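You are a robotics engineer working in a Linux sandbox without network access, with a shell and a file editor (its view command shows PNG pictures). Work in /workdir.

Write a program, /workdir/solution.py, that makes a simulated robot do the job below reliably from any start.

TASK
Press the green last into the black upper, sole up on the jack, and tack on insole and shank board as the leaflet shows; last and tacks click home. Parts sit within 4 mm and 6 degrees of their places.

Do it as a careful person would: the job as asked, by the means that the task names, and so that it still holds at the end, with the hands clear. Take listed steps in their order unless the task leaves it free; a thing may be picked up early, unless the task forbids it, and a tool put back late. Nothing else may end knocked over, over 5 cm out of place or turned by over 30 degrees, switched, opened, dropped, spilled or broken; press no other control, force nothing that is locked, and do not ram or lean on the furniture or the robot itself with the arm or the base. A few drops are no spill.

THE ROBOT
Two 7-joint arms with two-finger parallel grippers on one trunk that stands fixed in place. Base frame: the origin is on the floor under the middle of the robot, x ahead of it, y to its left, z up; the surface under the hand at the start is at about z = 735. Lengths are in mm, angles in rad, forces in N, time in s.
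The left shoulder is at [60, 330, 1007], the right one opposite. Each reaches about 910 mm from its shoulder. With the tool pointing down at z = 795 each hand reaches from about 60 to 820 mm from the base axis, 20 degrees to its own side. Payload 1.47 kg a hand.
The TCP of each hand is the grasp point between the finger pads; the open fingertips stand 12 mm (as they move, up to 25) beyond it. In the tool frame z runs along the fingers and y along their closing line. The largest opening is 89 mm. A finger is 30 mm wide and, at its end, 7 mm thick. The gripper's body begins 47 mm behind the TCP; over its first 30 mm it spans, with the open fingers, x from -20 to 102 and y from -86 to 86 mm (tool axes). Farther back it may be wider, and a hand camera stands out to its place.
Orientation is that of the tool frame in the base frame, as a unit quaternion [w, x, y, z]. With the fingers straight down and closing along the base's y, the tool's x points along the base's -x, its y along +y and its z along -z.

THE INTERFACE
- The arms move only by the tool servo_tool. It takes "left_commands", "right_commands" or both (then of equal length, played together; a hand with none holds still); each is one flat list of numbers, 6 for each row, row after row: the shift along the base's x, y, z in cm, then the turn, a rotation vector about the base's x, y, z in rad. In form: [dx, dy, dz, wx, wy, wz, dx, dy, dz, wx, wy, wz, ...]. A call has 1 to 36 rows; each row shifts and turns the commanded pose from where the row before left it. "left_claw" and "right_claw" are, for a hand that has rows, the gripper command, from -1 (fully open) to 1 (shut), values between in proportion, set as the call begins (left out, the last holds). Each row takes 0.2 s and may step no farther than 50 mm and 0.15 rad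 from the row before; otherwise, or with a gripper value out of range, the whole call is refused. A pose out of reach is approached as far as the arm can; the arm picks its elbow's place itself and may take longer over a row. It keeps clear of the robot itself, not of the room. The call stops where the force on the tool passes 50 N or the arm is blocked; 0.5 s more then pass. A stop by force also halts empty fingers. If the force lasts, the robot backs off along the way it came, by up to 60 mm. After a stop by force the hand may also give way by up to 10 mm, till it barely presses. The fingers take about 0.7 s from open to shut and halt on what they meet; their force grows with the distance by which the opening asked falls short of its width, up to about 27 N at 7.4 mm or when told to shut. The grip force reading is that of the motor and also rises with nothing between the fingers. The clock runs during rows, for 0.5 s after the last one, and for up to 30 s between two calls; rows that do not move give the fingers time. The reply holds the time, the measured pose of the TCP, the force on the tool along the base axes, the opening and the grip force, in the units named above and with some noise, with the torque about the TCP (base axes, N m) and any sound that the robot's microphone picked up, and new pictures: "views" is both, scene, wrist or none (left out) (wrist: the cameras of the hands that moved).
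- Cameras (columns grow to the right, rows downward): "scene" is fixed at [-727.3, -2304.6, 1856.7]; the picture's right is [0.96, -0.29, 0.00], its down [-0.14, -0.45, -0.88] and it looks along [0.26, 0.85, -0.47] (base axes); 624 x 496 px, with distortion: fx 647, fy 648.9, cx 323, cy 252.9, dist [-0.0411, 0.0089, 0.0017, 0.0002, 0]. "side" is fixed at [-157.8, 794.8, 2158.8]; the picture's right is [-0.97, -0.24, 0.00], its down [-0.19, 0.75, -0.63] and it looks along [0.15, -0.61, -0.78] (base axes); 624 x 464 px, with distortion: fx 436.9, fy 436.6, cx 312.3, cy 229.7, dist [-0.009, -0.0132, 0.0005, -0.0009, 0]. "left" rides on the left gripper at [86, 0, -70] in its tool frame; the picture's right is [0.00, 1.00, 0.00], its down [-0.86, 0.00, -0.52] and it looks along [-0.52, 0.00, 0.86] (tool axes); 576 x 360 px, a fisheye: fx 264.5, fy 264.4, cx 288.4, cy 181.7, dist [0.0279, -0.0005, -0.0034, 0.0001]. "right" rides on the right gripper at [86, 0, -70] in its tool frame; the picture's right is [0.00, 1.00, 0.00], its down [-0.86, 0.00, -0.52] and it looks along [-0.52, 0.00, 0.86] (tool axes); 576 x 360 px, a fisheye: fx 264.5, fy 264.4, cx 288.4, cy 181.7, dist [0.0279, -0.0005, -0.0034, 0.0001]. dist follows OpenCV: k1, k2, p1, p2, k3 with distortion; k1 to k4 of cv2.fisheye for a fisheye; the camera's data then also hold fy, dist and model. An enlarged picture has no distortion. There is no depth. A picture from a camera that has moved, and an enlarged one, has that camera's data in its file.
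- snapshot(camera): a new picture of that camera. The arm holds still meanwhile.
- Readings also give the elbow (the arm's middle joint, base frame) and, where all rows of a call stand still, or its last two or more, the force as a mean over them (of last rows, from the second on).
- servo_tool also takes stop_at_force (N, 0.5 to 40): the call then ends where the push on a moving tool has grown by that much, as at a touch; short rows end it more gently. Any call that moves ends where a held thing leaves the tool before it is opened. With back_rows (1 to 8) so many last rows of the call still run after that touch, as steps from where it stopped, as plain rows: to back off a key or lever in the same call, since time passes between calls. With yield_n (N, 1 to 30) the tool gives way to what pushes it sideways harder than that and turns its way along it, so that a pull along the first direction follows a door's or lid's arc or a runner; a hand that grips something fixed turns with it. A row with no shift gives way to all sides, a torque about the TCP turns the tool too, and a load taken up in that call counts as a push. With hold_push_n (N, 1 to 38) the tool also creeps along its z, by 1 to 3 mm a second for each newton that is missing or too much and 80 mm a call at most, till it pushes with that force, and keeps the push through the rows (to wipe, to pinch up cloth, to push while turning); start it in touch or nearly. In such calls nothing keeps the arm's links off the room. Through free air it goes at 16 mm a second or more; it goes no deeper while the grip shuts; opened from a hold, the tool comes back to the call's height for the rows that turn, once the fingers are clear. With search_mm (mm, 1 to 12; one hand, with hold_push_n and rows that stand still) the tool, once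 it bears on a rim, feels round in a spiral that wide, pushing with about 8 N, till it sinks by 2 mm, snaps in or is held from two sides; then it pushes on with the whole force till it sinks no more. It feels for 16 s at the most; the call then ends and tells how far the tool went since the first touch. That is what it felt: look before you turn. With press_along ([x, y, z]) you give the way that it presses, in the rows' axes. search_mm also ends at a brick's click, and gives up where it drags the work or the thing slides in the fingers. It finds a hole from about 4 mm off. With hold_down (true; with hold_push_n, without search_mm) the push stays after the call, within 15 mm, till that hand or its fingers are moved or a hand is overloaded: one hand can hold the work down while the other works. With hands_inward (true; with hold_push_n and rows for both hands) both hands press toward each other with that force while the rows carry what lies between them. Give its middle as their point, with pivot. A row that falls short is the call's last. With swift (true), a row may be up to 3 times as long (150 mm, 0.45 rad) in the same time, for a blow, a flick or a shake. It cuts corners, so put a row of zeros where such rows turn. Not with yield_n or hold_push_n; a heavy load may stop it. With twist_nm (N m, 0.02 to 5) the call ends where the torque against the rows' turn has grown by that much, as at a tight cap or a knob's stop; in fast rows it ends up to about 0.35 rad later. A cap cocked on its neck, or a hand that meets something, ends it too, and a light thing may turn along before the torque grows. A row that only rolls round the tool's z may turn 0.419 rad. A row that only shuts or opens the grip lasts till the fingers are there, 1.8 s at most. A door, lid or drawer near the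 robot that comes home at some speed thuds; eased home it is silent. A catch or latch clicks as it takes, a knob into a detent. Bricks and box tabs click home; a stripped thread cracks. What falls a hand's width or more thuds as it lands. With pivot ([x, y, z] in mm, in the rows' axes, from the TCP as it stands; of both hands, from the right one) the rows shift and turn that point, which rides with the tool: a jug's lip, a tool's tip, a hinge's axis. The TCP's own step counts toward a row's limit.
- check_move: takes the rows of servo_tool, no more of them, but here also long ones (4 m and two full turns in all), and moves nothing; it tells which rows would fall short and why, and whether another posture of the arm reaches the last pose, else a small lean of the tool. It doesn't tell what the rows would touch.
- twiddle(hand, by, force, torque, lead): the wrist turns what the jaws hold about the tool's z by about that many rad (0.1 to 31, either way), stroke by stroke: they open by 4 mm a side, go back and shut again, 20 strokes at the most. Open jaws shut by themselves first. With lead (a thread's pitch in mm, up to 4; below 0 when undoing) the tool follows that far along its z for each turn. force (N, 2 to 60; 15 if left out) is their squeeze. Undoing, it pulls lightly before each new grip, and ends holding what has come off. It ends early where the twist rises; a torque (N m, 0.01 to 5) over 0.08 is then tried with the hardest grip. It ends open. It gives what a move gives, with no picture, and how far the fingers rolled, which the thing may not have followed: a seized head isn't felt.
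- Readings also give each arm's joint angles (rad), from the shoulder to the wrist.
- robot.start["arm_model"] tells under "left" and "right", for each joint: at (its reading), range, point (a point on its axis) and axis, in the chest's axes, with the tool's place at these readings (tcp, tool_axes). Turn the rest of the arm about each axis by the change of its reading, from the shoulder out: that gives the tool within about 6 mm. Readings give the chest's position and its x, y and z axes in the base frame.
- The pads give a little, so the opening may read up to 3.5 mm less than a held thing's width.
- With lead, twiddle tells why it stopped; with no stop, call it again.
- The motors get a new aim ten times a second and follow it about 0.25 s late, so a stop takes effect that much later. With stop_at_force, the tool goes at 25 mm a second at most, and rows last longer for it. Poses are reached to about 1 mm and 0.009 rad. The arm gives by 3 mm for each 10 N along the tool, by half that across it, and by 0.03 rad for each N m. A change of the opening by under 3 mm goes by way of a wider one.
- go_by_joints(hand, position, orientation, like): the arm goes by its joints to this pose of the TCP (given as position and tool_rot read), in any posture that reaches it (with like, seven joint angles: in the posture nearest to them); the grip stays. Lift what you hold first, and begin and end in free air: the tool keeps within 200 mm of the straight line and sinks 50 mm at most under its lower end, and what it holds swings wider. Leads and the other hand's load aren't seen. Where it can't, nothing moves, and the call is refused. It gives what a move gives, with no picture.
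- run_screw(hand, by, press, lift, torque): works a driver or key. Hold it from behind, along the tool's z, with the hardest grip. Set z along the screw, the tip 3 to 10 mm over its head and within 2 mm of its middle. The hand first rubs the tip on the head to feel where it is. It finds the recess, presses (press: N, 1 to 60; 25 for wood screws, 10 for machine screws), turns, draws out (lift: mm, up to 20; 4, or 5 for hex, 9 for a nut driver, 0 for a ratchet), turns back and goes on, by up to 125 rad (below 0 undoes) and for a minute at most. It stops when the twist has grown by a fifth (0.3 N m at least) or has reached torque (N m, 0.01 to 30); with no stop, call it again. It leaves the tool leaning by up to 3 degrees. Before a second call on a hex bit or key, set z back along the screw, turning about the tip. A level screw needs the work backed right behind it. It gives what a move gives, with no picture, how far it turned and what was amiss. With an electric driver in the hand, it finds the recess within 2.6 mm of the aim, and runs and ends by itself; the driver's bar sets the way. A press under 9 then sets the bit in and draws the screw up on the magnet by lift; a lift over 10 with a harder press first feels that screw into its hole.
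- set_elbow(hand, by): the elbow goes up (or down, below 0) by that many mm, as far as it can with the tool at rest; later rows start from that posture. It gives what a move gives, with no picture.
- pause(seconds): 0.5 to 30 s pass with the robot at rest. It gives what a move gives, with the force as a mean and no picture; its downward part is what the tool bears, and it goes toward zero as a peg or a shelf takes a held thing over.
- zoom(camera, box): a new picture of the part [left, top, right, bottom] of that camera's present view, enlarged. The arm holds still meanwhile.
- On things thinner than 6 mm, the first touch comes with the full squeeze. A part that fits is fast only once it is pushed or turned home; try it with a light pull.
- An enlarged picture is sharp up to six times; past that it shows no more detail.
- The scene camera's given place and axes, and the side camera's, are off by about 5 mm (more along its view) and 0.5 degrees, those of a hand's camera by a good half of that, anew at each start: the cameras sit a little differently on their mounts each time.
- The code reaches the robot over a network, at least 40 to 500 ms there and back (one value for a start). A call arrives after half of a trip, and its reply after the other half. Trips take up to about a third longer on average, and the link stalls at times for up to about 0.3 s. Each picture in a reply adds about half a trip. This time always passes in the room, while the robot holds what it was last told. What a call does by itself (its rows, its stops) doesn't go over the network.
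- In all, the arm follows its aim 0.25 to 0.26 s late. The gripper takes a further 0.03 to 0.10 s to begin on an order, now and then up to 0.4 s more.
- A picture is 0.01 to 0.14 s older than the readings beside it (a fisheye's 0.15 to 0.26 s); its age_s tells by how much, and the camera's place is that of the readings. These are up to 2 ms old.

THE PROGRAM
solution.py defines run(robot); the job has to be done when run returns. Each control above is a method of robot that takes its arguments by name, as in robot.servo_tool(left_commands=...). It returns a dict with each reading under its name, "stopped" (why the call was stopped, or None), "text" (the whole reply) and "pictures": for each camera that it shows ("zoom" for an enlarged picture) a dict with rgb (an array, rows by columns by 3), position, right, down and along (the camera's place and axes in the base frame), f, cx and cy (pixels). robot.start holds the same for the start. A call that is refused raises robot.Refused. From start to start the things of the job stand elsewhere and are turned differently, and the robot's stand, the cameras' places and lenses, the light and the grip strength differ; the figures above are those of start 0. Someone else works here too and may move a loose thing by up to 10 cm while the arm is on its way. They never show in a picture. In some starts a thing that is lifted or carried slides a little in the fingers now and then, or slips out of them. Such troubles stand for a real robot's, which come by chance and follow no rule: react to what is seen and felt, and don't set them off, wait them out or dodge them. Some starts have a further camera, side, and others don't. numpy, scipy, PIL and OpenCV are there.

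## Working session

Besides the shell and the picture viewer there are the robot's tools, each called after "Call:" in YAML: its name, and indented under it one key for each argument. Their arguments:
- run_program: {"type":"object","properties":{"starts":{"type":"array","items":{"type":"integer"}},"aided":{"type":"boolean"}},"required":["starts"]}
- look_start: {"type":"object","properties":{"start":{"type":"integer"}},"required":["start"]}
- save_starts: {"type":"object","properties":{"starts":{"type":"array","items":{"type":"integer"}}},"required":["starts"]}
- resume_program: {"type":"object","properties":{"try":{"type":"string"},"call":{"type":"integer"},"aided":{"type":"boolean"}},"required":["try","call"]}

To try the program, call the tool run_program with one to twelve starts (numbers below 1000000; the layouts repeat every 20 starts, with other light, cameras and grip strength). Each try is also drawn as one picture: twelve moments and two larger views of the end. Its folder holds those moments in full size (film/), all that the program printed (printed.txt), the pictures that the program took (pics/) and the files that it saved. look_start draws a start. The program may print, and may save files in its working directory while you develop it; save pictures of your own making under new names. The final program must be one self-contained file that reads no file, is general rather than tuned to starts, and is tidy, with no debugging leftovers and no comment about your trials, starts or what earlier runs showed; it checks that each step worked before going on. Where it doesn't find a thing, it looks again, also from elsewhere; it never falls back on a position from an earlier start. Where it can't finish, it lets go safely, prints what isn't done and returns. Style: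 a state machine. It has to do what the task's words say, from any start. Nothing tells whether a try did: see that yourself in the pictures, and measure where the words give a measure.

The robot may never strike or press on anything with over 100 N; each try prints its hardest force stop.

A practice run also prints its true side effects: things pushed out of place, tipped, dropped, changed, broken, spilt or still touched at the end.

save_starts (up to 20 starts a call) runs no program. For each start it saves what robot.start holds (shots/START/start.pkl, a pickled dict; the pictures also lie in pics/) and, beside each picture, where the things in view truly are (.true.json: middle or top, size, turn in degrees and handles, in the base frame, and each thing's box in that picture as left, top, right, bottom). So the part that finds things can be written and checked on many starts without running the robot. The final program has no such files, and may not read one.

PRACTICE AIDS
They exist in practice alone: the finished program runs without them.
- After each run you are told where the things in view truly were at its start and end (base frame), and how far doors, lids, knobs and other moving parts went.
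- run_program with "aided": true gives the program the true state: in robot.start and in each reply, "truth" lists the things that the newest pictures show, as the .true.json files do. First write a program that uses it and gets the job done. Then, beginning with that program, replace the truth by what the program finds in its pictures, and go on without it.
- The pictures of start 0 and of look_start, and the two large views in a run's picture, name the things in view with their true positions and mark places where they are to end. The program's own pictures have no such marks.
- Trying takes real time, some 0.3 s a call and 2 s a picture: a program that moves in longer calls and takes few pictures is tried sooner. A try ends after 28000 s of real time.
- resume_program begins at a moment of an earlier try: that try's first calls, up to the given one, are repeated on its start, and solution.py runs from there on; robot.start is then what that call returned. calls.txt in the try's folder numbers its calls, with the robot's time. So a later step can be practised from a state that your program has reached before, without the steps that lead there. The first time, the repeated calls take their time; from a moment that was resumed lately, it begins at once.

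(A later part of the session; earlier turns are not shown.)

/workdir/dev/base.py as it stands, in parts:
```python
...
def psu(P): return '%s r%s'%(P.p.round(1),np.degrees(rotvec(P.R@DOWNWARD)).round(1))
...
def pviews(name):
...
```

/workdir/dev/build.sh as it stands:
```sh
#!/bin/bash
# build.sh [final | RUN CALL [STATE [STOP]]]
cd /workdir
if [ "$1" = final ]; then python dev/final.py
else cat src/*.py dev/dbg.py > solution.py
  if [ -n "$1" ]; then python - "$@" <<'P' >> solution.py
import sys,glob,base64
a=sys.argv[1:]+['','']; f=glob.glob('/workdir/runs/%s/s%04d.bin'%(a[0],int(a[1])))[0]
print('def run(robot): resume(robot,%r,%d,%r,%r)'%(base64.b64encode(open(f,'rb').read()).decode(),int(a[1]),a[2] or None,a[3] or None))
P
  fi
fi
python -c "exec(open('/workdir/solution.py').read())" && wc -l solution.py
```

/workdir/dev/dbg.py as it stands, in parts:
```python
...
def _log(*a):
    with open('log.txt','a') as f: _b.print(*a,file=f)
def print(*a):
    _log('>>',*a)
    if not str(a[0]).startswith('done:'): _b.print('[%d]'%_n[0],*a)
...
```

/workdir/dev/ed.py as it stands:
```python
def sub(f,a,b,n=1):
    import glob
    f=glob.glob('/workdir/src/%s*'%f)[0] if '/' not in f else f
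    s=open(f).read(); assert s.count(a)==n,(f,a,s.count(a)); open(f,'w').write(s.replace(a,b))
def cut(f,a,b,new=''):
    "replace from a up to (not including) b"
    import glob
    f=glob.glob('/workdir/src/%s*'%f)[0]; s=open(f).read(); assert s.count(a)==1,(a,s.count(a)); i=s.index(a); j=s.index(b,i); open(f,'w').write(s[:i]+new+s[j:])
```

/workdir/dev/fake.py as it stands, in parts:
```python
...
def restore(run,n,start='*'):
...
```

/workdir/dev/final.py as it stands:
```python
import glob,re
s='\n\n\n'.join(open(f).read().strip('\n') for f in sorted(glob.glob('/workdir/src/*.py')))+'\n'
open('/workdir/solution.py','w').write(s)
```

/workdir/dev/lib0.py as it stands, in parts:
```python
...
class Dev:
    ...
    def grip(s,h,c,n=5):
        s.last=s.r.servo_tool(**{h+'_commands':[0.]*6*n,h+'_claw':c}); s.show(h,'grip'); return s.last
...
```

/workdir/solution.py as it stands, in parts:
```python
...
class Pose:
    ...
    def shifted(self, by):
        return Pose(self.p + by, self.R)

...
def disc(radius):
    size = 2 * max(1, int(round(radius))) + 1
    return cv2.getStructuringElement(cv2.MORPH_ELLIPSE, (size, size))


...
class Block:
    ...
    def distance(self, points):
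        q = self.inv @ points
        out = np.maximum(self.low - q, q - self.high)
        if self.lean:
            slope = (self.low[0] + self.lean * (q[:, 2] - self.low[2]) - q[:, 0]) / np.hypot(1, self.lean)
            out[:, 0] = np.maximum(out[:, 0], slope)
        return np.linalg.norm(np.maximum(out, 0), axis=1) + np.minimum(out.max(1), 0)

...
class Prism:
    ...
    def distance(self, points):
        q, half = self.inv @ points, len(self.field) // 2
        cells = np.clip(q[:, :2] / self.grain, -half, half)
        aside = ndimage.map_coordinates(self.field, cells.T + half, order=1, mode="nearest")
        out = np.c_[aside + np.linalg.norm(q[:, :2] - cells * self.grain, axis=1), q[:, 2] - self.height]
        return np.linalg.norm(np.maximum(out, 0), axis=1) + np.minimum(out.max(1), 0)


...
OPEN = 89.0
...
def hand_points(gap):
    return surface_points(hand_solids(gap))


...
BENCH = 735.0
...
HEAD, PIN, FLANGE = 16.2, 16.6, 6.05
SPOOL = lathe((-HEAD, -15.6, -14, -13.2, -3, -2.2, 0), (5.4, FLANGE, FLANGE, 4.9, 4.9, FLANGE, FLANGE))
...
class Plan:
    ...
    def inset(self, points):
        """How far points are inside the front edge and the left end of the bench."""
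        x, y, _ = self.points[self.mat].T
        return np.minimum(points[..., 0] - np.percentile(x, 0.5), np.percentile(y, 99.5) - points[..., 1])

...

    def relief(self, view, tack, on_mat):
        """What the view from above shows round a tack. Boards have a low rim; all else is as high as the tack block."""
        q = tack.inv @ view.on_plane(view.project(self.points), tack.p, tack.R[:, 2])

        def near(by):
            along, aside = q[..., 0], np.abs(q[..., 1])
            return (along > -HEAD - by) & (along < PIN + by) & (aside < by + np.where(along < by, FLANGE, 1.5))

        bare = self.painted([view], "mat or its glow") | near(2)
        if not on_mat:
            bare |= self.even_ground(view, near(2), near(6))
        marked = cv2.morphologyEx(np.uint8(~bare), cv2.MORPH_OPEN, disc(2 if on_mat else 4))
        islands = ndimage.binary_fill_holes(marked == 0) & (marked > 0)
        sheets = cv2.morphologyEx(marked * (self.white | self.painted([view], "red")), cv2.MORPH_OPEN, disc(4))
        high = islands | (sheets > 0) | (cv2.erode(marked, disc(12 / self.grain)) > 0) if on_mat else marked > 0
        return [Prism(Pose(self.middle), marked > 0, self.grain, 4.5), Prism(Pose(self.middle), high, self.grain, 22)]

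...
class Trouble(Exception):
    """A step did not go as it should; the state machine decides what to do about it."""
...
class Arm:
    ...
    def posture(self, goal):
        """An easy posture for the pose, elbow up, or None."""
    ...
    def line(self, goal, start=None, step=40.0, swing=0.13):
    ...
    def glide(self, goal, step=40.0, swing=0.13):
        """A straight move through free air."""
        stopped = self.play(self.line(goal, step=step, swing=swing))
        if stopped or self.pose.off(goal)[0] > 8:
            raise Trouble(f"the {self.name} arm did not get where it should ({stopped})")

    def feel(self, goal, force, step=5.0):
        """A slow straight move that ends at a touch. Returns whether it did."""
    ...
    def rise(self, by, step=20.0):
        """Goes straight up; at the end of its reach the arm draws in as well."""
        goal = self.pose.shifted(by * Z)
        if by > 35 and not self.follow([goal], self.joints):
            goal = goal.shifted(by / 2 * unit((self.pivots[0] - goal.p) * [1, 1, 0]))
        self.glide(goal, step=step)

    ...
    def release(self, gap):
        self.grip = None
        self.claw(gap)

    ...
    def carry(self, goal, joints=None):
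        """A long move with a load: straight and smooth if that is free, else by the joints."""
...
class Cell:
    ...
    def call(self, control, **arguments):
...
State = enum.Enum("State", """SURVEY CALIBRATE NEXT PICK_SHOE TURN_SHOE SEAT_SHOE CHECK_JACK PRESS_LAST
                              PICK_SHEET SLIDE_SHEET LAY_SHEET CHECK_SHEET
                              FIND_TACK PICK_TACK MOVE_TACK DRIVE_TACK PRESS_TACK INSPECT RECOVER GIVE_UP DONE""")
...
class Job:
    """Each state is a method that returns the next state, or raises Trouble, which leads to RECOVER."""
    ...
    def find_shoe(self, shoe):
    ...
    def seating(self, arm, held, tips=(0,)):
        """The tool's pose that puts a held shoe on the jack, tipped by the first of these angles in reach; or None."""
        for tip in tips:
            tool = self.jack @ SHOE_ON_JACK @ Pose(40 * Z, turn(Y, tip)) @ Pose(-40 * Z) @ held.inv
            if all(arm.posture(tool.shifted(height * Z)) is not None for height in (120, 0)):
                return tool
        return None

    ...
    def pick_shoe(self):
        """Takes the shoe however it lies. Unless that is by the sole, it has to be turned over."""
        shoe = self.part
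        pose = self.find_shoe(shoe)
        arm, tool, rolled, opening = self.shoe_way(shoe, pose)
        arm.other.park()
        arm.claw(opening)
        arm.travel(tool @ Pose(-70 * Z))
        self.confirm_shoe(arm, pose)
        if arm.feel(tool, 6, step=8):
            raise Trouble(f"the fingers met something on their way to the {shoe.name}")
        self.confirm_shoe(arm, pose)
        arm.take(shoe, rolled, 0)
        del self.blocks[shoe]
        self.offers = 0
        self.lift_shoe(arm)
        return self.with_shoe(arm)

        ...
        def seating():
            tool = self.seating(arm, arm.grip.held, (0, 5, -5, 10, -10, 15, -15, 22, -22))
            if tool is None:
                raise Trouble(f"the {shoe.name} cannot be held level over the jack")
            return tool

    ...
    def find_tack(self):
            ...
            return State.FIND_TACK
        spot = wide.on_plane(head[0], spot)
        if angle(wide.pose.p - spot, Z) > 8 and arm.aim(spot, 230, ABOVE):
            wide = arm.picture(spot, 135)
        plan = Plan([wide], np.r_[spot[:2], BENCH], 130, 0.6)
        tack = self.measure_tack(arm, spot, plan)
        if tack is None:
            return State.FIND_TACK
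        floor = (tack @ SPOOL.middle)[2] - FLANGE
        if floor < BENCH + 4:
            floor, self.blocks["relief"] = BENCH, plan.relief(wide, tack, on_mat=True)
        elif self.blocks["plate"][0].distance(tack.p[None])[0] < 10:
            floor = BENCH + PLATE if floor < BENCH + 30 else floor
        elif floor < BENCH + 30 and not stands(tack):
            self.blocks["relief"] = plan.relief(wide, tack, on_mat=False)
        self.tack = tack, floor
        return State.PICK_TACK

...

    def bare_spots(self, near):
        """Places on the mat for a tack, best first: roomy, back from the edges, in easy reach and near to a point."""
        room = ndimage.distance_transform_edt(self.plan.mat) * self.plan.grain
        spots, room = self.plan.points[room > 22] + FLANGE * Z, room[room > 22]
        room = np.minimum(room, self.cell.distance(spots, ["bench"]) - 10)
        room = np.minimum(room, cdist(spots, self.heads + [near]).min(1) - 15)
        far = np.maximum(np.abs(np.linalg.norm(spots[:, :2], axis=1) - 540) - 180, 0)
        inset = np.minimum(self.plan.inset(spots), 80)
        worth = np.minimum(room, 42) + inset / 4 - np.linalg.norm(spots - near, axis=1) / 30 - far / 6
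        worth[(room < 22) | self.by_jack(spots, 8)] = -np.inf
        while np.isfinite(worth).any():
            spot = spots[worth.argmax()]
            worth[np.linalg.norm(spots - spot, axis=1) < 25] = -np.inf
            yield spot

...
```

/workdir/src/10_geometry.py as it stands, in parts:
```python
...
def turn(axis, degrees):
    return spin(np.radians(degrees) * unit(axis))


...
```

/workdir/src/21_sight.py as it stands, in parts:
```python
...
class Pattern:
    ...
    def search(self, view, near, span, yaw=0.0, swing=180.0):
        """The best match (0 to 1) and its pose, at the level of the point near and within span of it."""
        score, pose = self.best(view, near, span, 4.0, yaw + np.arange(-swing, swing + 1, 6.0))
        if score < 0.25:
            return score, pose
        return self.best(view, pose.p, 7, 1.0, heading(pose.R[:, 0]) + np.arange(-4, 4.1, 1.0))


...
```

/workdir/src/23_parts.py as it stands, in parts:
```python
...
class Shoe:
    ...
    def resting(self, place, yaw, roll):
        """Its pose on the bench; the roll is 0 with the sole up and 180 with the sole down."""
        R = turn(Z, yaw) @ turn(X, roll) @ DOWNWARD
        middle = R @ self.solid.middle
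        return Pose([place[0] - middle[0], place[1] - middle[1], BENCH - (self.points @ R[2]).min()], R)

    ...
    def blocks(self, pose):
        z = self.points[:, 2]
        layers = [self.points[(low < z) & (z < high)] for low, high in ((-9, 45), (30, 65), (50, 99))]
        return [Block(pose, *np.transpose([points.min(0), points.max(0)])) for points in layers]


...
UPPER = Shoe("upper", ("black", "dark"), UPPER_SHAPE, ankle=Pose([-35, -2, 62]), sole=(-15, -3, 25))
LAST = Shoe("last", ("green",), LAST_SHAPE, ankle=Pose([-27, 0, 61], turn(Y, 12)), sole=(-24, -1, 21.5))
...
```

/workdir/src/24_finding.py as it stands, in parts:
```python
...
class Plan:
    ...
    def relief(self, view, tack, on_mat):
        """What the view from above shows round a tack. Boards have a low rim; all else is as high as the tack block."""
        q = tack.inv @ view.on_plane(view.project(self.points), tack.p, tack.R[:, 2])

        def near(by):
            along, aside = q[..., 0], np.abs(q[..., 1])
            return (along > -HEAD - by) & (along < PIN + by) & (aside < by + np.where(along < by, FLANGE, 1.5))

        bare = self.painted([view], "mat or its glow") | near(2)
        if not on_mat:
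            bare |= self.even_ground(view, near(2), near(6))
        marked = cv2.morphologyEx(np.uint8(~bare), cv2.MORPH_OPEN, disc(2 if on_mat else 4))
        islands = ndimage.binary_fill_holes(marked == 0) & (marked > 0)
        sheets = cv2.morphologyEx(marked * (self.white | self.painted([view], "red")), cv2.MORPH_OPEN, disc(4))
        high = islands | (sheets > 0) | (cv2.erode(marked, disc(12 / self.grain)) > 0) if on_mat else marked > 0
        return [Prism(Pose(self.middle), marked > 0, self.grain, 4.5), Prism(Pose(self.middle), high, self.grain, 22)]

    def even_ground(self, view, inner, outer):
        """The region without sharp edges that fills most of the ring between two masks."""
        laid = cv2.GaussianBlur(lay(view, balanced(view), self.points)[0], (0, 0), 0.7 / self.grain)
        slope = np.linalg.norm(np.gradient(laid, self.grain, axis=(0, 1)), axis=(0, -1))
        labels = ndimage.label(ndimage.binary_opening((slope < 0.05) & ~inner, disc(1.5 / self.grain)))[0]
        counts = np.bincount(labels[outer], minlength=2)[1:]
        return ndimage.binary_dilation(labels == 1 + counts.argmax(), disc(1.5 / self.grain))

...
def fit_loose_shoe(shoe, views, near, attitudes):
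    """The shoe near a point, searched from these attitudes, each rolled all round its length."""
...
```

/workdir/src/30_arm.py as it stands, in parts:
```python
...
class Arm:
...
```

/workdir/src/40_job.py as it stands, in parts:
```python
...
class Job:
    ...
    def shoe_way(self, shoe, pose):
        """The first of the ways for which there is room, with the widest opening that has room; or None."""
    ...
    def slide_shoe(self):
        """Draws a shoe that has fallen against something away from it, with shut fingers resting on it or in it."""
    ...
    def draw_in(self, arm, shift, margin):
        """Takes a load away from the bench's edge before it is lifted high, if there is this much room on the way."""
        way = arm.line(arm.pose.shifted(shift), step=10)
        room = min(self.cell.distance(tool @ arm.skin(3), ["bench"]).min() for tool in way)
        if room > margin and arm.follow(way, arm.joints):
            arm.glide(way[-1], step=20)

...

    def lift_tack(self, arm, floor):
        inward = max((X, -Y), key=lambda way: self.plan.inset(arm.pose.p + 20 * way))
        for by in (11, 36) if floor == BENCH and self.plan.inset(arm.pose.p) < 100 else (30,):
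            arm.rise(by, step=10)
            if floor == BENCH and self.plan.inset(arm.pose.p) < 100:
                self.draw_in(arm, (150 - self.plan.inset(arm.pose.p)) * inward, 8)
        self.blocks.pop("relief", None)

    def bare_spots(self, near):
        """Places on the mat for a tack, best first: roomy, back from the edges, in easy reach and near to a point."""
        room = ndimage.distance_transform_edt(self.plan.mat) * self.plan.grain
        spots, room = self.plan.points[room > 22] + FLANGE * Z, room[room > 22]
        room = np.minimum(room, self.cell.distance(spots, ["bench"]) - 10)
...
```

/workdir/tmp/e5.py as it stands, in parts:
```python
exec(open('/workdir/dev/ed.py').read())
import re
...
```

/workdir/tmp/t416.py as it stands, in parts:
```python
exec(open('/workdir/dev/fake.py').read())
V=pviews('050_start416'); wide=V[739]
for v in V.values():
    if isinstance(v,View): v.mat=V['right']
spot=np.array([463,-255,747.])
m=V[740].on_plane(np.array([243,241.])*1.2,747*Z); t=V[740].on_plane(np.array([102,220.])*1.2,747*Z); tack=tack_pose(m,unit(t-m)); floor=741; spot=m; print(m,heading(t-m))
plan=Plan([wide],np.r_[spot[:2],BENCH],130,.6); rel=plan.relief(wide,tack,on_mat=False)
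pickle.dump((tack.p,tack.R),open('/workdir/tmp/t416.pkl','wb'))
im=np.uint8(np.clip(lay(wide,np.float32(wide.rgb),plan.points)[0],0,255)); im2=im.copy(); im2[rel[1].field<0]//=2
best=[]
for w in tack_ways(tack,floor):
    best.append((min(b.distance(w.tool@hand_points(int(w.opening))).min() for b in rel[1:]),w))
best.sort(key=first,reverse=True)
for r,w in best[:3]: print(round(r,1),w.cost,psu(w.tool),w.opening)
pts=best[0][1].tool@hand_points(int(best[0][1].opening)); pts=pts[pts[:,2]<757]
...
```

View /workdir/tmp/m.png

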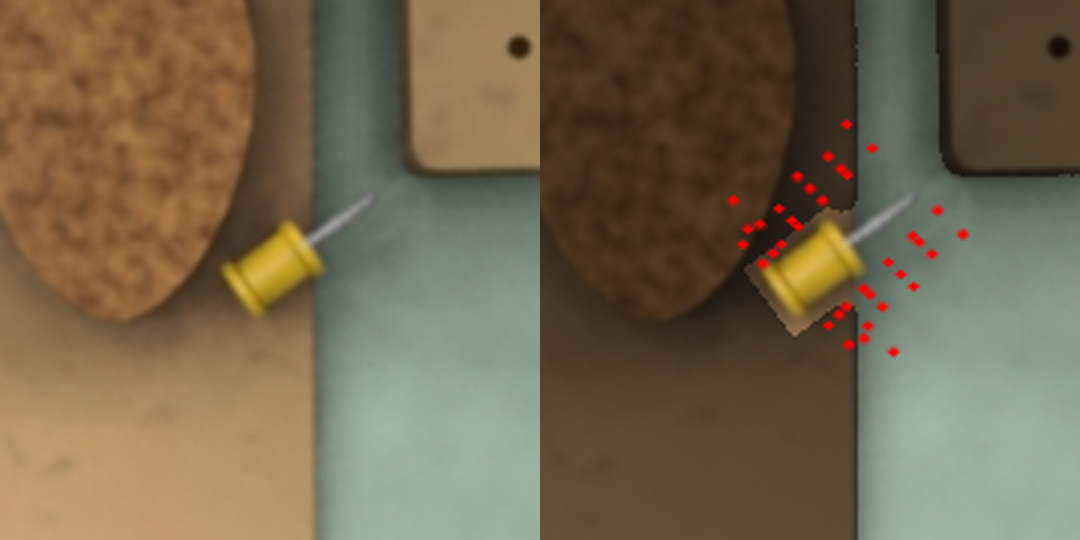

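```bash
cd /workdir && cat > tmp/e.py <<'E'
exec(open('/workdir/dev/ed.py').read())
sub('24','self.even_ground(view, near(2), near(6))','self.even_ground(view, near(2), near(6) & ~bare)')
E
python tmp/e.py; python tmp/t416.py; cat > tmp/t418.py <<'E'
exec(open('/workdir/dev/fake.py').read())
V=pviews('050_start418'); views=[V[495],V[498],V[501]]
fs=sorted(glob.glob('/workdir/runs/0[34]*_start*/log.txt')); 
for f in fs[::-1]:
    r,s=map(int,re.search(r'(\d+)_start(\d+)',f).groups())
    if s%20==18:
        m=re.search(r'(\d+) t\d+ PICK_SHOE upper',open(f).read())
        if m and glob.glob('/workdir/runs/%03d_start%d/s%04d.bin'%(r,s,int(m.group(1)))): break
j=restore(r,int(m.group(1)),s); print(r,s,j.jack.p)
ag,pose=fit_loose_shoe(UPPER,views,np.array([580,262,775.]),[turn(Z,y) for y in(-12,168)]); print(ag,psu(pose))
j.blocks[LAST]=LAST.blocks(LAST.resting([575,346],-4,180)); j.blocks[UPPER]=UPPER.blocks(pose); j.seen[UPPER]=pose
print(j.shoe_way(UPPER,pose))
_p=Arm.play
def play(self,poses,**k):
    print('   play',self.name,len(poses),psu(poses[-1]),k); return _p(self,poses,**k)
Arm.play=play; _f=Arm.feel
Arm.feel=lambda *a,**k: _f(*a,**k) or True
print(j.slide_shoe())
E
timeout 100 python tmp/t418.py
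```

```text
[ 465.39 -259.8   747.  ] 126.65465552153074
1.9 6.08699882049152 [ 462.8 -262.1  774.8] r[ 19.2 -29.2  64.7] 34.48002022243658
0.2 6.51559993693664 [ 463.4 -260.5  774.5] r[ 12.8 -19.4  65.8] 34.48002022243658
0.2 6.51559993693664 [ 463.4 -260.5  774.5] r[  21.7   14.3 -111.7] 34.480020222436586
47 18 [555.11  54.58 735.  ]
0.7898089171974523 [591.1 263.3 805.2] r[ -5.7  18.3 -10.5]
(<__main__.Arm object at 0x7fe0d290e660>, <__main__.Pose object at 0x7fe0d26e5430>, <__main__.Pose object at 0x7fe0d2702390>, 89)
Traceback (most recent call last):
  File "/workdir/tmp/t418.py", line 18, in <module>
    print(j.slide_shoe())
          ~~~~~~~~~~~~^^
  File "/workdir/src/40_job.py", line 291, in slide_shoe
    shoe, pose = self.part, self.seen.pop(self.part)
                            ~~~~~~~~~~~~~^^^^^^^^^^^
KeyError: <__main__.Tack object at 0x7fe0d2754c30>
```

View /workdir/tmp/m.png

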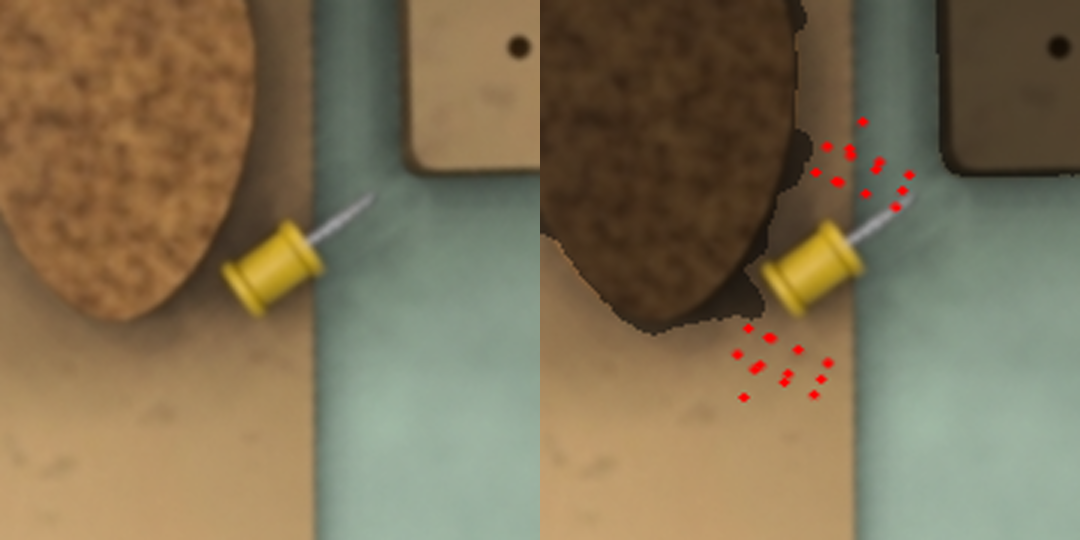

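```bash
cd /workdir && grep -n "def disc" -A3 src/2*.py && cat > tmp/e.py <<'E'
exec(open('/workdir/dev/ed.py').read())
sub('24','''    def relief(self, view, tack, on_mat):
        """What the view from above shows round a tack. Boards have a low rim; all else is as high as the tack block."""
''','''    def relief(self, view, tack, shadow, on_mat):
        """What the view from above shows round a tack, less a shadow this wide.

        Boards have a low rim; all else is as high as the tack block.
        """
''')
sub('24','''        islands = ndimage''','''        marked = cv2.erode(marked, disc(shadow / self.grain)) if shadow else marked
        islands = ndimage''')
sub('40','''        floor = (tack @ SPOOL.middle)[2] - FLANGE
''','''        floor, shadow = (tack @ SPOOL.middle)[2] - FLANGE, np.clip(0.7 * (self.troubles[self.part] - 2), 0, 3.5)
''')
sub('40','plan.relief(wide, tack, on_mat','plan.relief(wide, tack, shadow, on_mat',2)
sub('40','''        shoe = self.part
        pose = self.find_shoe(shoe)
''','''        shoe = self.part
        if shoe is UPPER and self.troubles[shoe]:  # if it fell, it may have shifted the last
            with contextlib.suppress(Trouble):
                self.seen[LAST] = self.find_shoe(LAST)
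        pose = self.find_shoe(shoe)
''')
E
python tmp/e.py; sed -i 's/^print(j.shoe_way/j.todo=list(PARTS); print(j.shoe_way/' tmp/t418.py; timeout 100 python tmp/t418.py &
sed -i 's/tack,on_mat=False/tack,1.4,on_mat=False/' tmp/t416.py; python tmp/t416.py; wait
cat > dev/topple3.py <<'E'

# ---- practice: awkward landings
_ls=Job.lift_shoe; _toppled=set(); _refused=set()
def _topple(self,arm):
    _ls(self,arm)
    if self.part in _toppled or self.part is UPPER or self.jack.p[0]>640: return
    _toppled.add(self.part)
    s=(1 if int(abs(self.cell.robot.start['left_position'][0])*10)%2 else -1)
    for roll,z,y in itertools.product((55,45),(82,95,110),(190,215,230) if s>0 else (150,200)):
        goal=Pose([arm.pose.p[0],self.jack.p[1]+y,BENCH+z],turn(X,s*roll)@arm.pose.R)
        if arm.posture(goal) is not None and self.cell.distance(goal@hand_points(89),['bench']).min()>12: break
    else: return _log('no topple')
    arm.glide(goal.shifted(70*Z),step=20,swing=.08); arm.feel(goal,4,step=8)
    arm.release(OPEN); self.cell.call('pause',seconds=1); arm.play(arm.line((arm.pose@Pose(-30*Z)).shifted(70*Z),step=20))
    raise Trouble('practice topple %d'%s)
Job.lift_shoe=_topple
_ss=Job.seat_shoe
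def _beside(self):
    if self.part is LAST or UPPER in _toppled or self.jack.p[0]>640: return _ss(self)
    _toppled.add(UPPER); arm=self.holder
    tool=self.seating(arm,arm.grip.held).shifted([0,172,-45])
    arm.carry(tool.shifted(150*Z)); arm.feel(tool.shifted(-15*Z),3,step=8); arm.release(arm.gap+8); arm.rise(120)
    raise Trouble('practice: upper laid sole up')
Job.seat_shoe=_beside
_sw=Job.shoe_way
def _refuse(self,shoe,pose):
    if shoe in _toppled and shoe not in _refused: _refused.add(shoe); print('practice: no way',pose@shoe.solid.middle,psu(pose)); return None
    if shoe in _refused: print('now',pose@shoe.solid.middle,psu(pose))
    return _sw(self,shoe,pose)
Job.shoe_way=_refuse
_psh=Job.pick_sheet
Job.pick_sheet=lambda self: _psh(self) if self.jack.p[0]>640 else State.DONE
PATIENCE=5
E
dev/build.sh && cat dev/topple3.py >> solution.py && python -c "exec(open('/workdir/solution.py').read()); print('ok')"
```

```text
src/20_shapes.py:60:def disc(radius):
src/20_shapes.py-61-    size = 2 * max(1, int(round(radius))) + 1
src/20_shapes.py-62-    return cv2.getStructuringElement(cv2.MORPH_ELLIPSE, (size, size))
src/20_shapes.py-63-
47 18 [555.11  54.58 735.  ]
0.7898089171974523 [591.1 263.3 805.2] r[ -5.7  18.3 -10.5]
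(<__main__.Arm object at 0x7f0a8be4a660>, <__main__.Pose object at 0x7f0a8bca57f0>, <__main__.Pose object at 0x7f0a8bcace30>, 89)
   play left 38 [580.  259.8 763.6] r[ 0.   0.  78.3] {'stop_at_force': 2}
   play left 15 [580.  209.8 763.6] r[ 0.   0.  78.3] {'hold_push_n': 2}
   play left 8 [580.  209.8 873.6] r[ 0.   0.  78.3] {}
State.PICK_SHOE
[ 465.39 -259.8   747.  ] 126.65465552153074
2.1 6.08699882049152 [ 462.8 -262.1  774.8] r[ 19.2 -29.2  64.7] 34.48002022243658
1.9 5.812447599208462 [ 462.3 -255.9  774.5] r[  21.7   14.3 -111.7] 34.23042890356526
1.9 5.812447599208462 [ 462.3 -255.9  774.5] r[ 12.8 -19.4  65.8] 34.230428903565254
2445 solution.py
[0] ok
```

Call:
run_program:
  starts: [20,40,18,15,12,1]
  aided: true

```text
start 20: the program ran to its end; ended at 930 s after 526 calls; force stops 0; side effects: none; picture: runs/051_start20/film.png
truly, at the start (base frame, mm): moulded upper middle [683.0, 230.0, 773.0], turned 2.0 degrees; punched insole middle [619.0, -32.0, 750.0], turned -1.0 degrees; shank board middle [563.0, -120.0, 750.0], turned -1.0 degrees; tack-holed last middle [660.0, 357.0, 777.0], turned 0.0 degrees; insole tack middle [499.0, 73.0, 741.0], turned 143.0 degrees; insole tack middle [505.0, -193.0, 741.0], turned -67.0 degrees; insole tack middle [748.0, -184.0, 741.0], turned 106.0 degrees; steel shank strip middle [560.0, -288.0, 750.0], turned 0.0 degrees; chestnut lift middle [520.0, -375.0, 752.0], turned 0.0 degrees; tack block middle [630.0, -200.0, 746.0], turned -90.0 degrees; insole rest middle [618.0, -66.0, 742.0], turned -91.0 degrees; ribbed heel tip middle [598.0, -375.0, 753.0], turned -90.0 degrees; cork filler middle [685.0, -288.0, 751.0], turned 0.0 degrees; soling parts board middle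 [635.0, -390.0, 742.0], turned -90.0 degrees; tan lift middle [674.0, -375.0, 752.0], turned 0.0 degrees
truly, at the end (base frame, mm): moulded upper middle [659.0, 106.0, 820.0], turned 0.0 degrees; punched insole middle [660.0, 105.0, 861.0], turned 0.0 degrees; shank board middle [610.0, 105.0, 864.0], turned 0.0 degrees; tack-holed last middle [659.0, 106.0, 817.0], turned 0.0 degrees; insole tack middle [660.0, 106.0, 866.0], turned 8.0 degrees; insole tack middle [565.0, 105.0, 866.0], turned 1.0 degrees; insole tack middle [735.0, 106.0, 863.0], turned -179.0 degrees; chestnut lift middle [520.0, -375.0, 752.0], turned 0.0 degrees; steel shank strip middle [560.0, -288.0, 750.0], turned 0.0 degrees; ribbed heel tip middle [598.0, -375.0, 753.0], turned -90.0 degrees; soling parts board middle [635.0, -390.0, 742.0], turned -90.0 degrees; left-foot leather outsole middle [635.0, -479.0, 751.0], turned 0.0 degrees; tan lift middle [674.0, -375.0, 752.0], turned 0.0 degrees
[129] PICK_SHOE: the upper is not where it was seen
[526] 4 of 4 clicks heard, 3 tacks seen in their places

start 40: the program ran to its end; ended at 834 s after 457 calls; force stops 0; side effects: none; picture: runs/051_start40/film.png
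truly, at the start (base frame, mm): moulded upper middle [683.0, 230.0, 773.0], turned 2.0 degrees; punched insole middle [619.0, -32.0, 750.0], turned -1.0 degrees; shank board middle [563.0, -120.0, 750.0], turned -1.0 degrees; tack-holed last middle [660.0, 356.0, 777.0], turned 0.0 degrees; insole tack middle [499.0, 72.0, 741.0], turned 143.0 degrees; insole tack middle [505.0, -194.0, 741.0], turned -68.0 degrees; insole tack middle [748.0, -184.0, 741.0], turned 106.0 degrees; steel shank strip middle [560.0, -288.0, 750.0], turned 0.0 degrees; insole rest middle [618.0, -67.0, 742.0], turned -91.0 degrees; tack block middle [630.0, -200.0, 746.0], turned -90.0 degrees; chestnut lift middle [520.0, -375.0, 752.0], turned 0.0 degrees; ribbed heel tip middle [598.0, -375.0, 753.0], turned -90.0 degrees; cork filler middle [685.0, -288.0, 751.0], turned 0.0 degrees; soling parts board middle [635.0, -390.0, 742.0], turned -90.0 degrees; tan lift middle [674.0, -375.0, 752.0], turned 0.0 degrees
truly, at the end (base frame, mm): moulded upper middle [660.0, 105.0, 820.0], turned 0.0 degrees; punched insole middle [660.0, 104.0, 861.0], turned 0.0 degrees; shank board middle [611.0, 105.0, 864.0], turned 0.0 degrees; tack-holed last middle [660.0, 105.0, 817.0], turned 0.0 degrees; insole tack middle [661.0, 105.0, 866.0], turned 9.0 degrees; insole tack middle [736.0, 105.0, 863.0], turned -1.0 degrees; insole tack middle [566.0, 105.0, 866.0], turned -178.0 degrees; chestnut lift middle [520.0, -375.0, 752.0], turned 0.0 degrees; steel shank strip middle [560.0, -288.0, 750.0], turned 0.0 degrees; ribbed heel tip middle [598.0, -375.0, 753.0], turned -90.0 degrees; soling parts board middle [635.0, -390.0, 742.0], turned -90.0 degrees; left-foot leather outsole middle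 [635.0, -480.0, 751.0], turned 0.0 degrees; tan lift middle [674.0, -375.0, 752.0], turned 0.0 degrees
[457] 4 of 4 clicks heard, 3 tacks seen in their places

start 18: the program ran to its end; ended at 468 s after 269 calls; force stops 0; side effects: none; picture: runs/051_start18/film.png
truly, at the start (base frame, mm): moulded upper middle [554.0, 188.0, 773.0], turned -1.0 degrees; punched insole middle [558.0, -63.0, 750.0], turned 0.0 degrees; shank board middle [503.0, -153.0, 750.0], turned 0.0 degrees; tack-holed last middle [573.0, 313.0, 777.0], turned 1.0 degrees; insole tack middle [415.0, -255.0, 741.0], turned 150.0 degrees; insole tack middle [591.0, -283.0, 741.0], turned 136.0 degrees; insole tack middle [648.0, -216.0, 741.0], turned 128.0 degrees; steel shank strip middle [460.0, -338.0, 750.0], turned 0.0 degrees; tack block middle [531.0, -253.0, 746.0], turned -90.0 degrees; chestnut lift middle [420.0, -425.0, 752.0], turned 0.0 degrees; ribbed heel tip middle [498.0, -425.0, 753.0], turned -90.0 degrees; cork filler middle [585.0, -338.0, 751.0], turned 0.0 degrees; tan lift middle [574.0, -425.0, 752.0], turned 0.0 degrees; soling parts board middle [535.0, -440.0, 742.0], turned -90.0 degrees; insole rest middle [558.0, -98.0, 742.0], turned -90.0 degrees; dark lift middle [652.0, -425.0, 752.0], turned 0.0 degrees
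truly, at the end (base frame, mm): moulded upper middle [560.0, 56.0, 820.0], turned 0.0 degrees; punched insole middle [558.0, -63.0, 750.0], turned 0.0 degrees; shank board middle [503.0, -153.0, 750.0], turned 0.0 degrees; tack-holed last middle [560.0, 56.0, 817.0], turned 1.0 degrees; insole tack middle [415.0, -255.0, 741.0], turned 150.0 degrees; insole tack middle [591.0, -283.0, 741.0], turned 136.0 degrees; insole tack middle [648.0, -216.0, 741.0], turned 128.0 degrees; insole rest middle [558.0, -98.0, 742.0], turned -90.0 degrees; lasting leaflet middle [871.0, 54.0, 868.0], turned -91.0 degrees; tack block middle [531.0, -253.0, 746.0], turned -90.0 degrees
[104] SEAT_SHOE: the right arm has no way to [544. 231. 960.]
[151] PICK_SHOE: practice topple -1
[198] practice: no way [547.1 151.1 777.7] [545.9 150.9 734.5] r[-179.5   -9.9   -0.5]
[213] now [543.1 156.9 778.1] [541.8 156.4 735. ] r[179.6  11.6   0.3]

start 15: the program ran to its end; ended at 983 s after 437 calls; force stops 0; side effects: none; picture: runs/051_start15/film.png
truly, at the start (base frame, mm): moulded upper middle [523.0, 190.0, 773.0], turned 4.0 degrees; punched insole middle [450.0, -80.0, 750.0], turned 0.0 degrees; shank board middle [395.0, -170.0, 750.0], turned 0.0 degrees; tack-holed last middle [454.0, 316.0, 777.0], turned -2.0 degrees; insole tack middle [312.0, 15.0, 747.0], turned -101.0 degrees; insole tack middle [318.0, -227.0, 741.0], turned 94.0 degrees; insole tack middle [634.0, -212.0, 741.0], turned 85.0 degrees; tack block middle [430.0, -250.0, 746.0], turned -90.0 degrees; cork filler middle [485.0, -338.0, 751.0], turned 0.0 degrees; steel shank strip middle [360.0, -338.0, 750.0], turned 0.0 degrees; insole rest middle [450.0, -115.0, 742.0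], turned -90.0 degrees; tan lift middle [474.0, -425.0, 752.0], turned 0.0 degrees; ribbed heel tip middle [398.0, -425.0, 753.0], turned -90.0 degrees; dark lift middle [552.0, -425.0, 752.0], turned 0.0 degrees; soling parts board middle [435.0, -440.0, 742.0], turned -90.0 degrees; chestnut lift middle [320.0, -425.0, 752.0], turned 0.0 degrees
truly, at the end (base frame, mm): moulded upper middle [460.0, 56.0, 821.0], turned 1.0 degrees; punched insole middle [450.0, -80.0, 750.0], turned 0.0 degrees; shank board middle [395.0, -170.0, 750.0], turned 0.0 degrees; tack-holed last middle [460.0, 56.0, 817.0], turned 0.0 degrees; insole tack middle [326.0, 152.0, 741.0], turned -176.0 degrees; insole tack middle [318.0, -227.0, 741.0], turned 94.0 degrees; insole tack middle [634.0, -212.0, 741.0], turned 85.0 degrees; insole rest middle [450.0, -115.0, 742.0], turned -90.0 degrees; lasting leaflet middle [775.0, 69.0, 868.0], turned -89.0 degrees; tack block middle [430.0, -250.0, 746.0], turned -90.0 degrees
[137] SEAT_SHOE: practice: upper laid sole up
[196] PICK_SHOE: the upper is not where it was seen
[243] practice: no way [472.4 231.8 770.9] [482.5 237.3 805.8] r[-7.8 17.3 -1. ]
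[268] now [474.8 183.6 771.5] [483.2 173.  805.7] r[17.2 15.6 -7.4]
[322] PICK_SHOE: practice topple 1
[369] practice: no way [444.2 351.9 777.7] [442.9 352.  734.6] r[-179.6    5.6   -0.4]
[384] now [439.6 344.6 778.1] [438.1 344.2 735. ] r[179.5  -8.2  -0.1]

start 12: the program ran to its end; ended at 666 s after 343 calls; force stops 0; side effects: none; picture: runs/051_start12/film.png
truly, at the start (base frame, mm): moulded upper middle [421.0, 197.0, 773.0], turned 0.0 degrees; punched insole middle [421.0, -92.0, 750.0], turned 0.0 degrees; shank board middle [366.0, -182.0, 750.0], turned 0.0 degrees; tack-holed last middle [356.0, 317.0, 777.0], turned -4.0 degrees; insole tack middle [236.0, -183.0, 741.0], turned -135.0 degrees; insole tack middle [254.0, -250.0, 741.0], turned 10.0 degrees; insole tack middle [500.0, -252.0, 741.0], turned -166.0 degrees; cork filler middle [435.0, -338.0, 751.0], turned 0.0 degrees; tan lift middle [424.0, -425.0, 752.0], turned 0.0 degrees; tack block middle [380.0, -250.0, 746.0], turned -90.0 degrees; ribbed heel tip middle [348.0, -425.0, 753.0], turned -90.0 degrees; steel shank strip middle [310.0, -338.0, 750.0], turned 0.0 degrees; dark lift middle [502.0, -425.0, 752.0], turned 0.0 degrees; soling parts board middle [385.0, -440.0, 742.0], turned -90.0 degrees; chestnut lift middle [270.0, -425.0, 752.0], turned 0.0 degrees; left-foot leather outsole middle [385.0, -530.0, 751.0], turned 0.0 degrees
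truly, at the end (base frame, mm): moulded upper middle [410.0, 55.0, 820.0], turned 0.0 degrees; punched insole middle [421.0, -92.0, 750.0], turned 0.0 degrees; shank board middle [366.0, -182.0, 750.0], turned 0.0 degrees; tack-holed last middle [410.0, 55.0, 817.0], turned 0.0 degrees; insole tack middle [236.0, -183.0, 741.0], turned -135.0 degrees; insole tack middle [254.0, -250.0, 741.0], turned 10.0 degrees; insole tack middle [500.0, -252.0, 741.0], turned -166.0 degrees; insole rest middle [421.0, -127.0, 742.0], turned -90.0 degrees; lasting leaflet middle [717.0, 86.0, 868.0], turned -89.0 degrees; tack block middle [380.0, -250.0, 746.0], turned -90.0 degrees
[108] SEAT_SHOE: practice: upper laid sole up
[156] practice: no way [420.6 239.4 771.2] [430.4 253.7 803.6] r[-22.   17.1  -0.3]
[181] now [418.9 202.  769.9] [428.6 181.4 798.8] r[36.6 15.6  6.7]
[235] PICK_SHOE: practice topple -1
[279] practice: no way [409.7 158.6 777.5] [408.4 158.6 734.4] r[-179.8    4.1   -0.4]
[295] now [403.2 169.6 777.7] [401.9 169.4 734.6] r[-179.9    1.4   -0.5]

start 1: the program ran to its end; ended at 661 s after 328 calls; force stops 0; side effects: none; picture: runs/051_start1/film.png
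truly, at the start (base frame, mm): moulded upper middle [517.0, 186.0, 773.0], turned -1.0 degrees; punched insole middle [533.0, -76.0, 750.0], turned 0.0 degrees; shank board middle [479.0, -166.0, 750.0], turned 0.0 degrees; tack-holed last middle [523.0, 304.0, 777.0], turned 0.0 degrees; insole tack middle [478.0, -221.0, 741.0], turned 97.0 degrees; insole tack middle [536.0, -217.0, 741.0], turned 73.0 degrees; insole tack middle [664.0, -244.0, 741.0], turned 124.0 degrees; steel shank strip middle [460.0, -338.0, 750.0], turned 0.0 degrees; tack block middle [530.0, -250.0, 746.0], turned -90.0 degrees; insole rest middle [534.0, -110.0, 742.0], turned -90.0 degrees; chestnut lift middle [420.0, -425.0, 752.0], turned 0.0 degrees; cork filler middle [585.0, -338.0, 751.0], turned 0.0 degrees
truly, at the end (base frame, mm): moulded upper middle [560.0, 55.0, 820.0], turned 0.0 degrees; punched insole middle [533.0, -76.0, 750.0], turned 0.0 degrees; shank board middle [479.0, -166.0, 750.0], turned 0.0 degrees; tack-holed last middle [560.0, 55.0, 817.0], turned 0.0 degrees; insole tack middle [478.0, -221.0, 741.0], turned 97.0 degrees; insole tack middle [536.0, -217.0, 741.0], turned 73.0 degrees; insole tack middle [664.0, -244.0, 741.0], turned 124.0 degrees; insole rest middle [534.0, -110.0, 742.0], turned -90.0 degrees; lasting leaflet middle [861.0, 100.0, 868.0], turned -89.0 degrees; tack block middle [530.0, -250.0, 746.0], turned -90.0 degrees
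[95] TURN_SHOE: the left arm was stopped on its way (stopped in row 1 (left hand): the held thing left the tool; the commanded pose is now the measured one)
[166] SEAT_SHOE: the right arm has no way to [542. 230. 960.]
[213] PICK_SHOE: practice topple 1
[258] practice: no way [558.2 335.8 777.8] [557.4 335.3 734.7] r[179.   18.4   1.2]
[274] now [549.6 306.2 777.7] [548.4 305.4 734.6] r[179.1   9.4   0.4]
```

```bash
cd /workdir && cat > tmp/e.py <<'E'
exec(open('/workdir/dev/ed.py').read())
cut('40','    def lift_tack(self, arm, floor):','    def bare_spots','''    def lift_tack(self, arm, floor):
        def near_edge():
            return floor == BENCH and self.plan.inset(arm.pose.p) < 100

        inward = max((X, -Y), key=lambda way: self.plan.inset(arm.pose.p + 20 * way))
        for by in (11, 36) if near_edge() else (30,):
            arm.rise(by, step=10)
            if near_edge():
                self.draw_in(arm, (150 - self.plan.inset(arm.pose.p)) * inward, 8)
        self.blocks.pop("relief", None)

''')
E
python tmp/e.py; for s in 20 40; do grep "MOVE_TACK\|DRIVE_TACK\|take" runs/051_start$s/log.txt | grep -v "gap [3-9][0-9]" | cut -c1-70; done; dev/build.sh final && awk 'length>120' solution.py; grep -n "practice\|_log\|pickle\|open(\|truth" solution.py; cp solution.py bak/solution_052.py; cp -r src bak/src_052
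python - <<'E'
exec(open('/workdir/dev/fake.py').read())
j=restore(47,376,20); a=j.holder; j.lift_tack(a,BENCH); print(a.pose.p); j.lift_tack(a,BENCH); print(a.pose.p)
E
```

```text
   [89] take left [490.6  72.9 760.3] gap 11.7 asked 0.0
91 t165 MOVE_TACK clearing of the jack
   [388] take left [490.5 198.6 764.1] gap 12.6 asked 0.0
390 t700 MOVE_TACK waist tack
   [415] take left [510.8 320.4 760. ] gap 12.0 asked 0.0
419 t755 DRIVE_TACK waist tack
   [458] take left [ 488.9 -200.9  761.1] gap 12.4 asked 0.0
461 t822 DRIVE_TACK heel tack
   [498] take right [ 763.7 -179.3  760.4] gap 12.2 asked 0.0
500 t885 DRIVE_TACK toe tack
   [87] take left [491.6  74.  760.4] gap 12.2 asked 0.0
89 t175 MOVE_TACK clearing of the jack
   [323] take left [500.8 210.7 760. ] gap 12.5 asked 0.0
325 t592 MOVE_TACK waist tack
   [349] take left [528.3 268.1 760.1] gap 12.3 asked 0.0
353 t645 DRIVE_TACK waist tack
   [386] take right [ 764.9 -178.6  760.2] gap 12.6 asked 0.0
388 t709 DRIVE_TACK heel tack
   [427] take left [ 488.6 -200.3  761.3] gap 12.4 asked 0.0
430 t784 DRIVE_TACK toe tack
2326 solution.py
[590.  207.9 838. ]
[590.  207.9 868. ]
```

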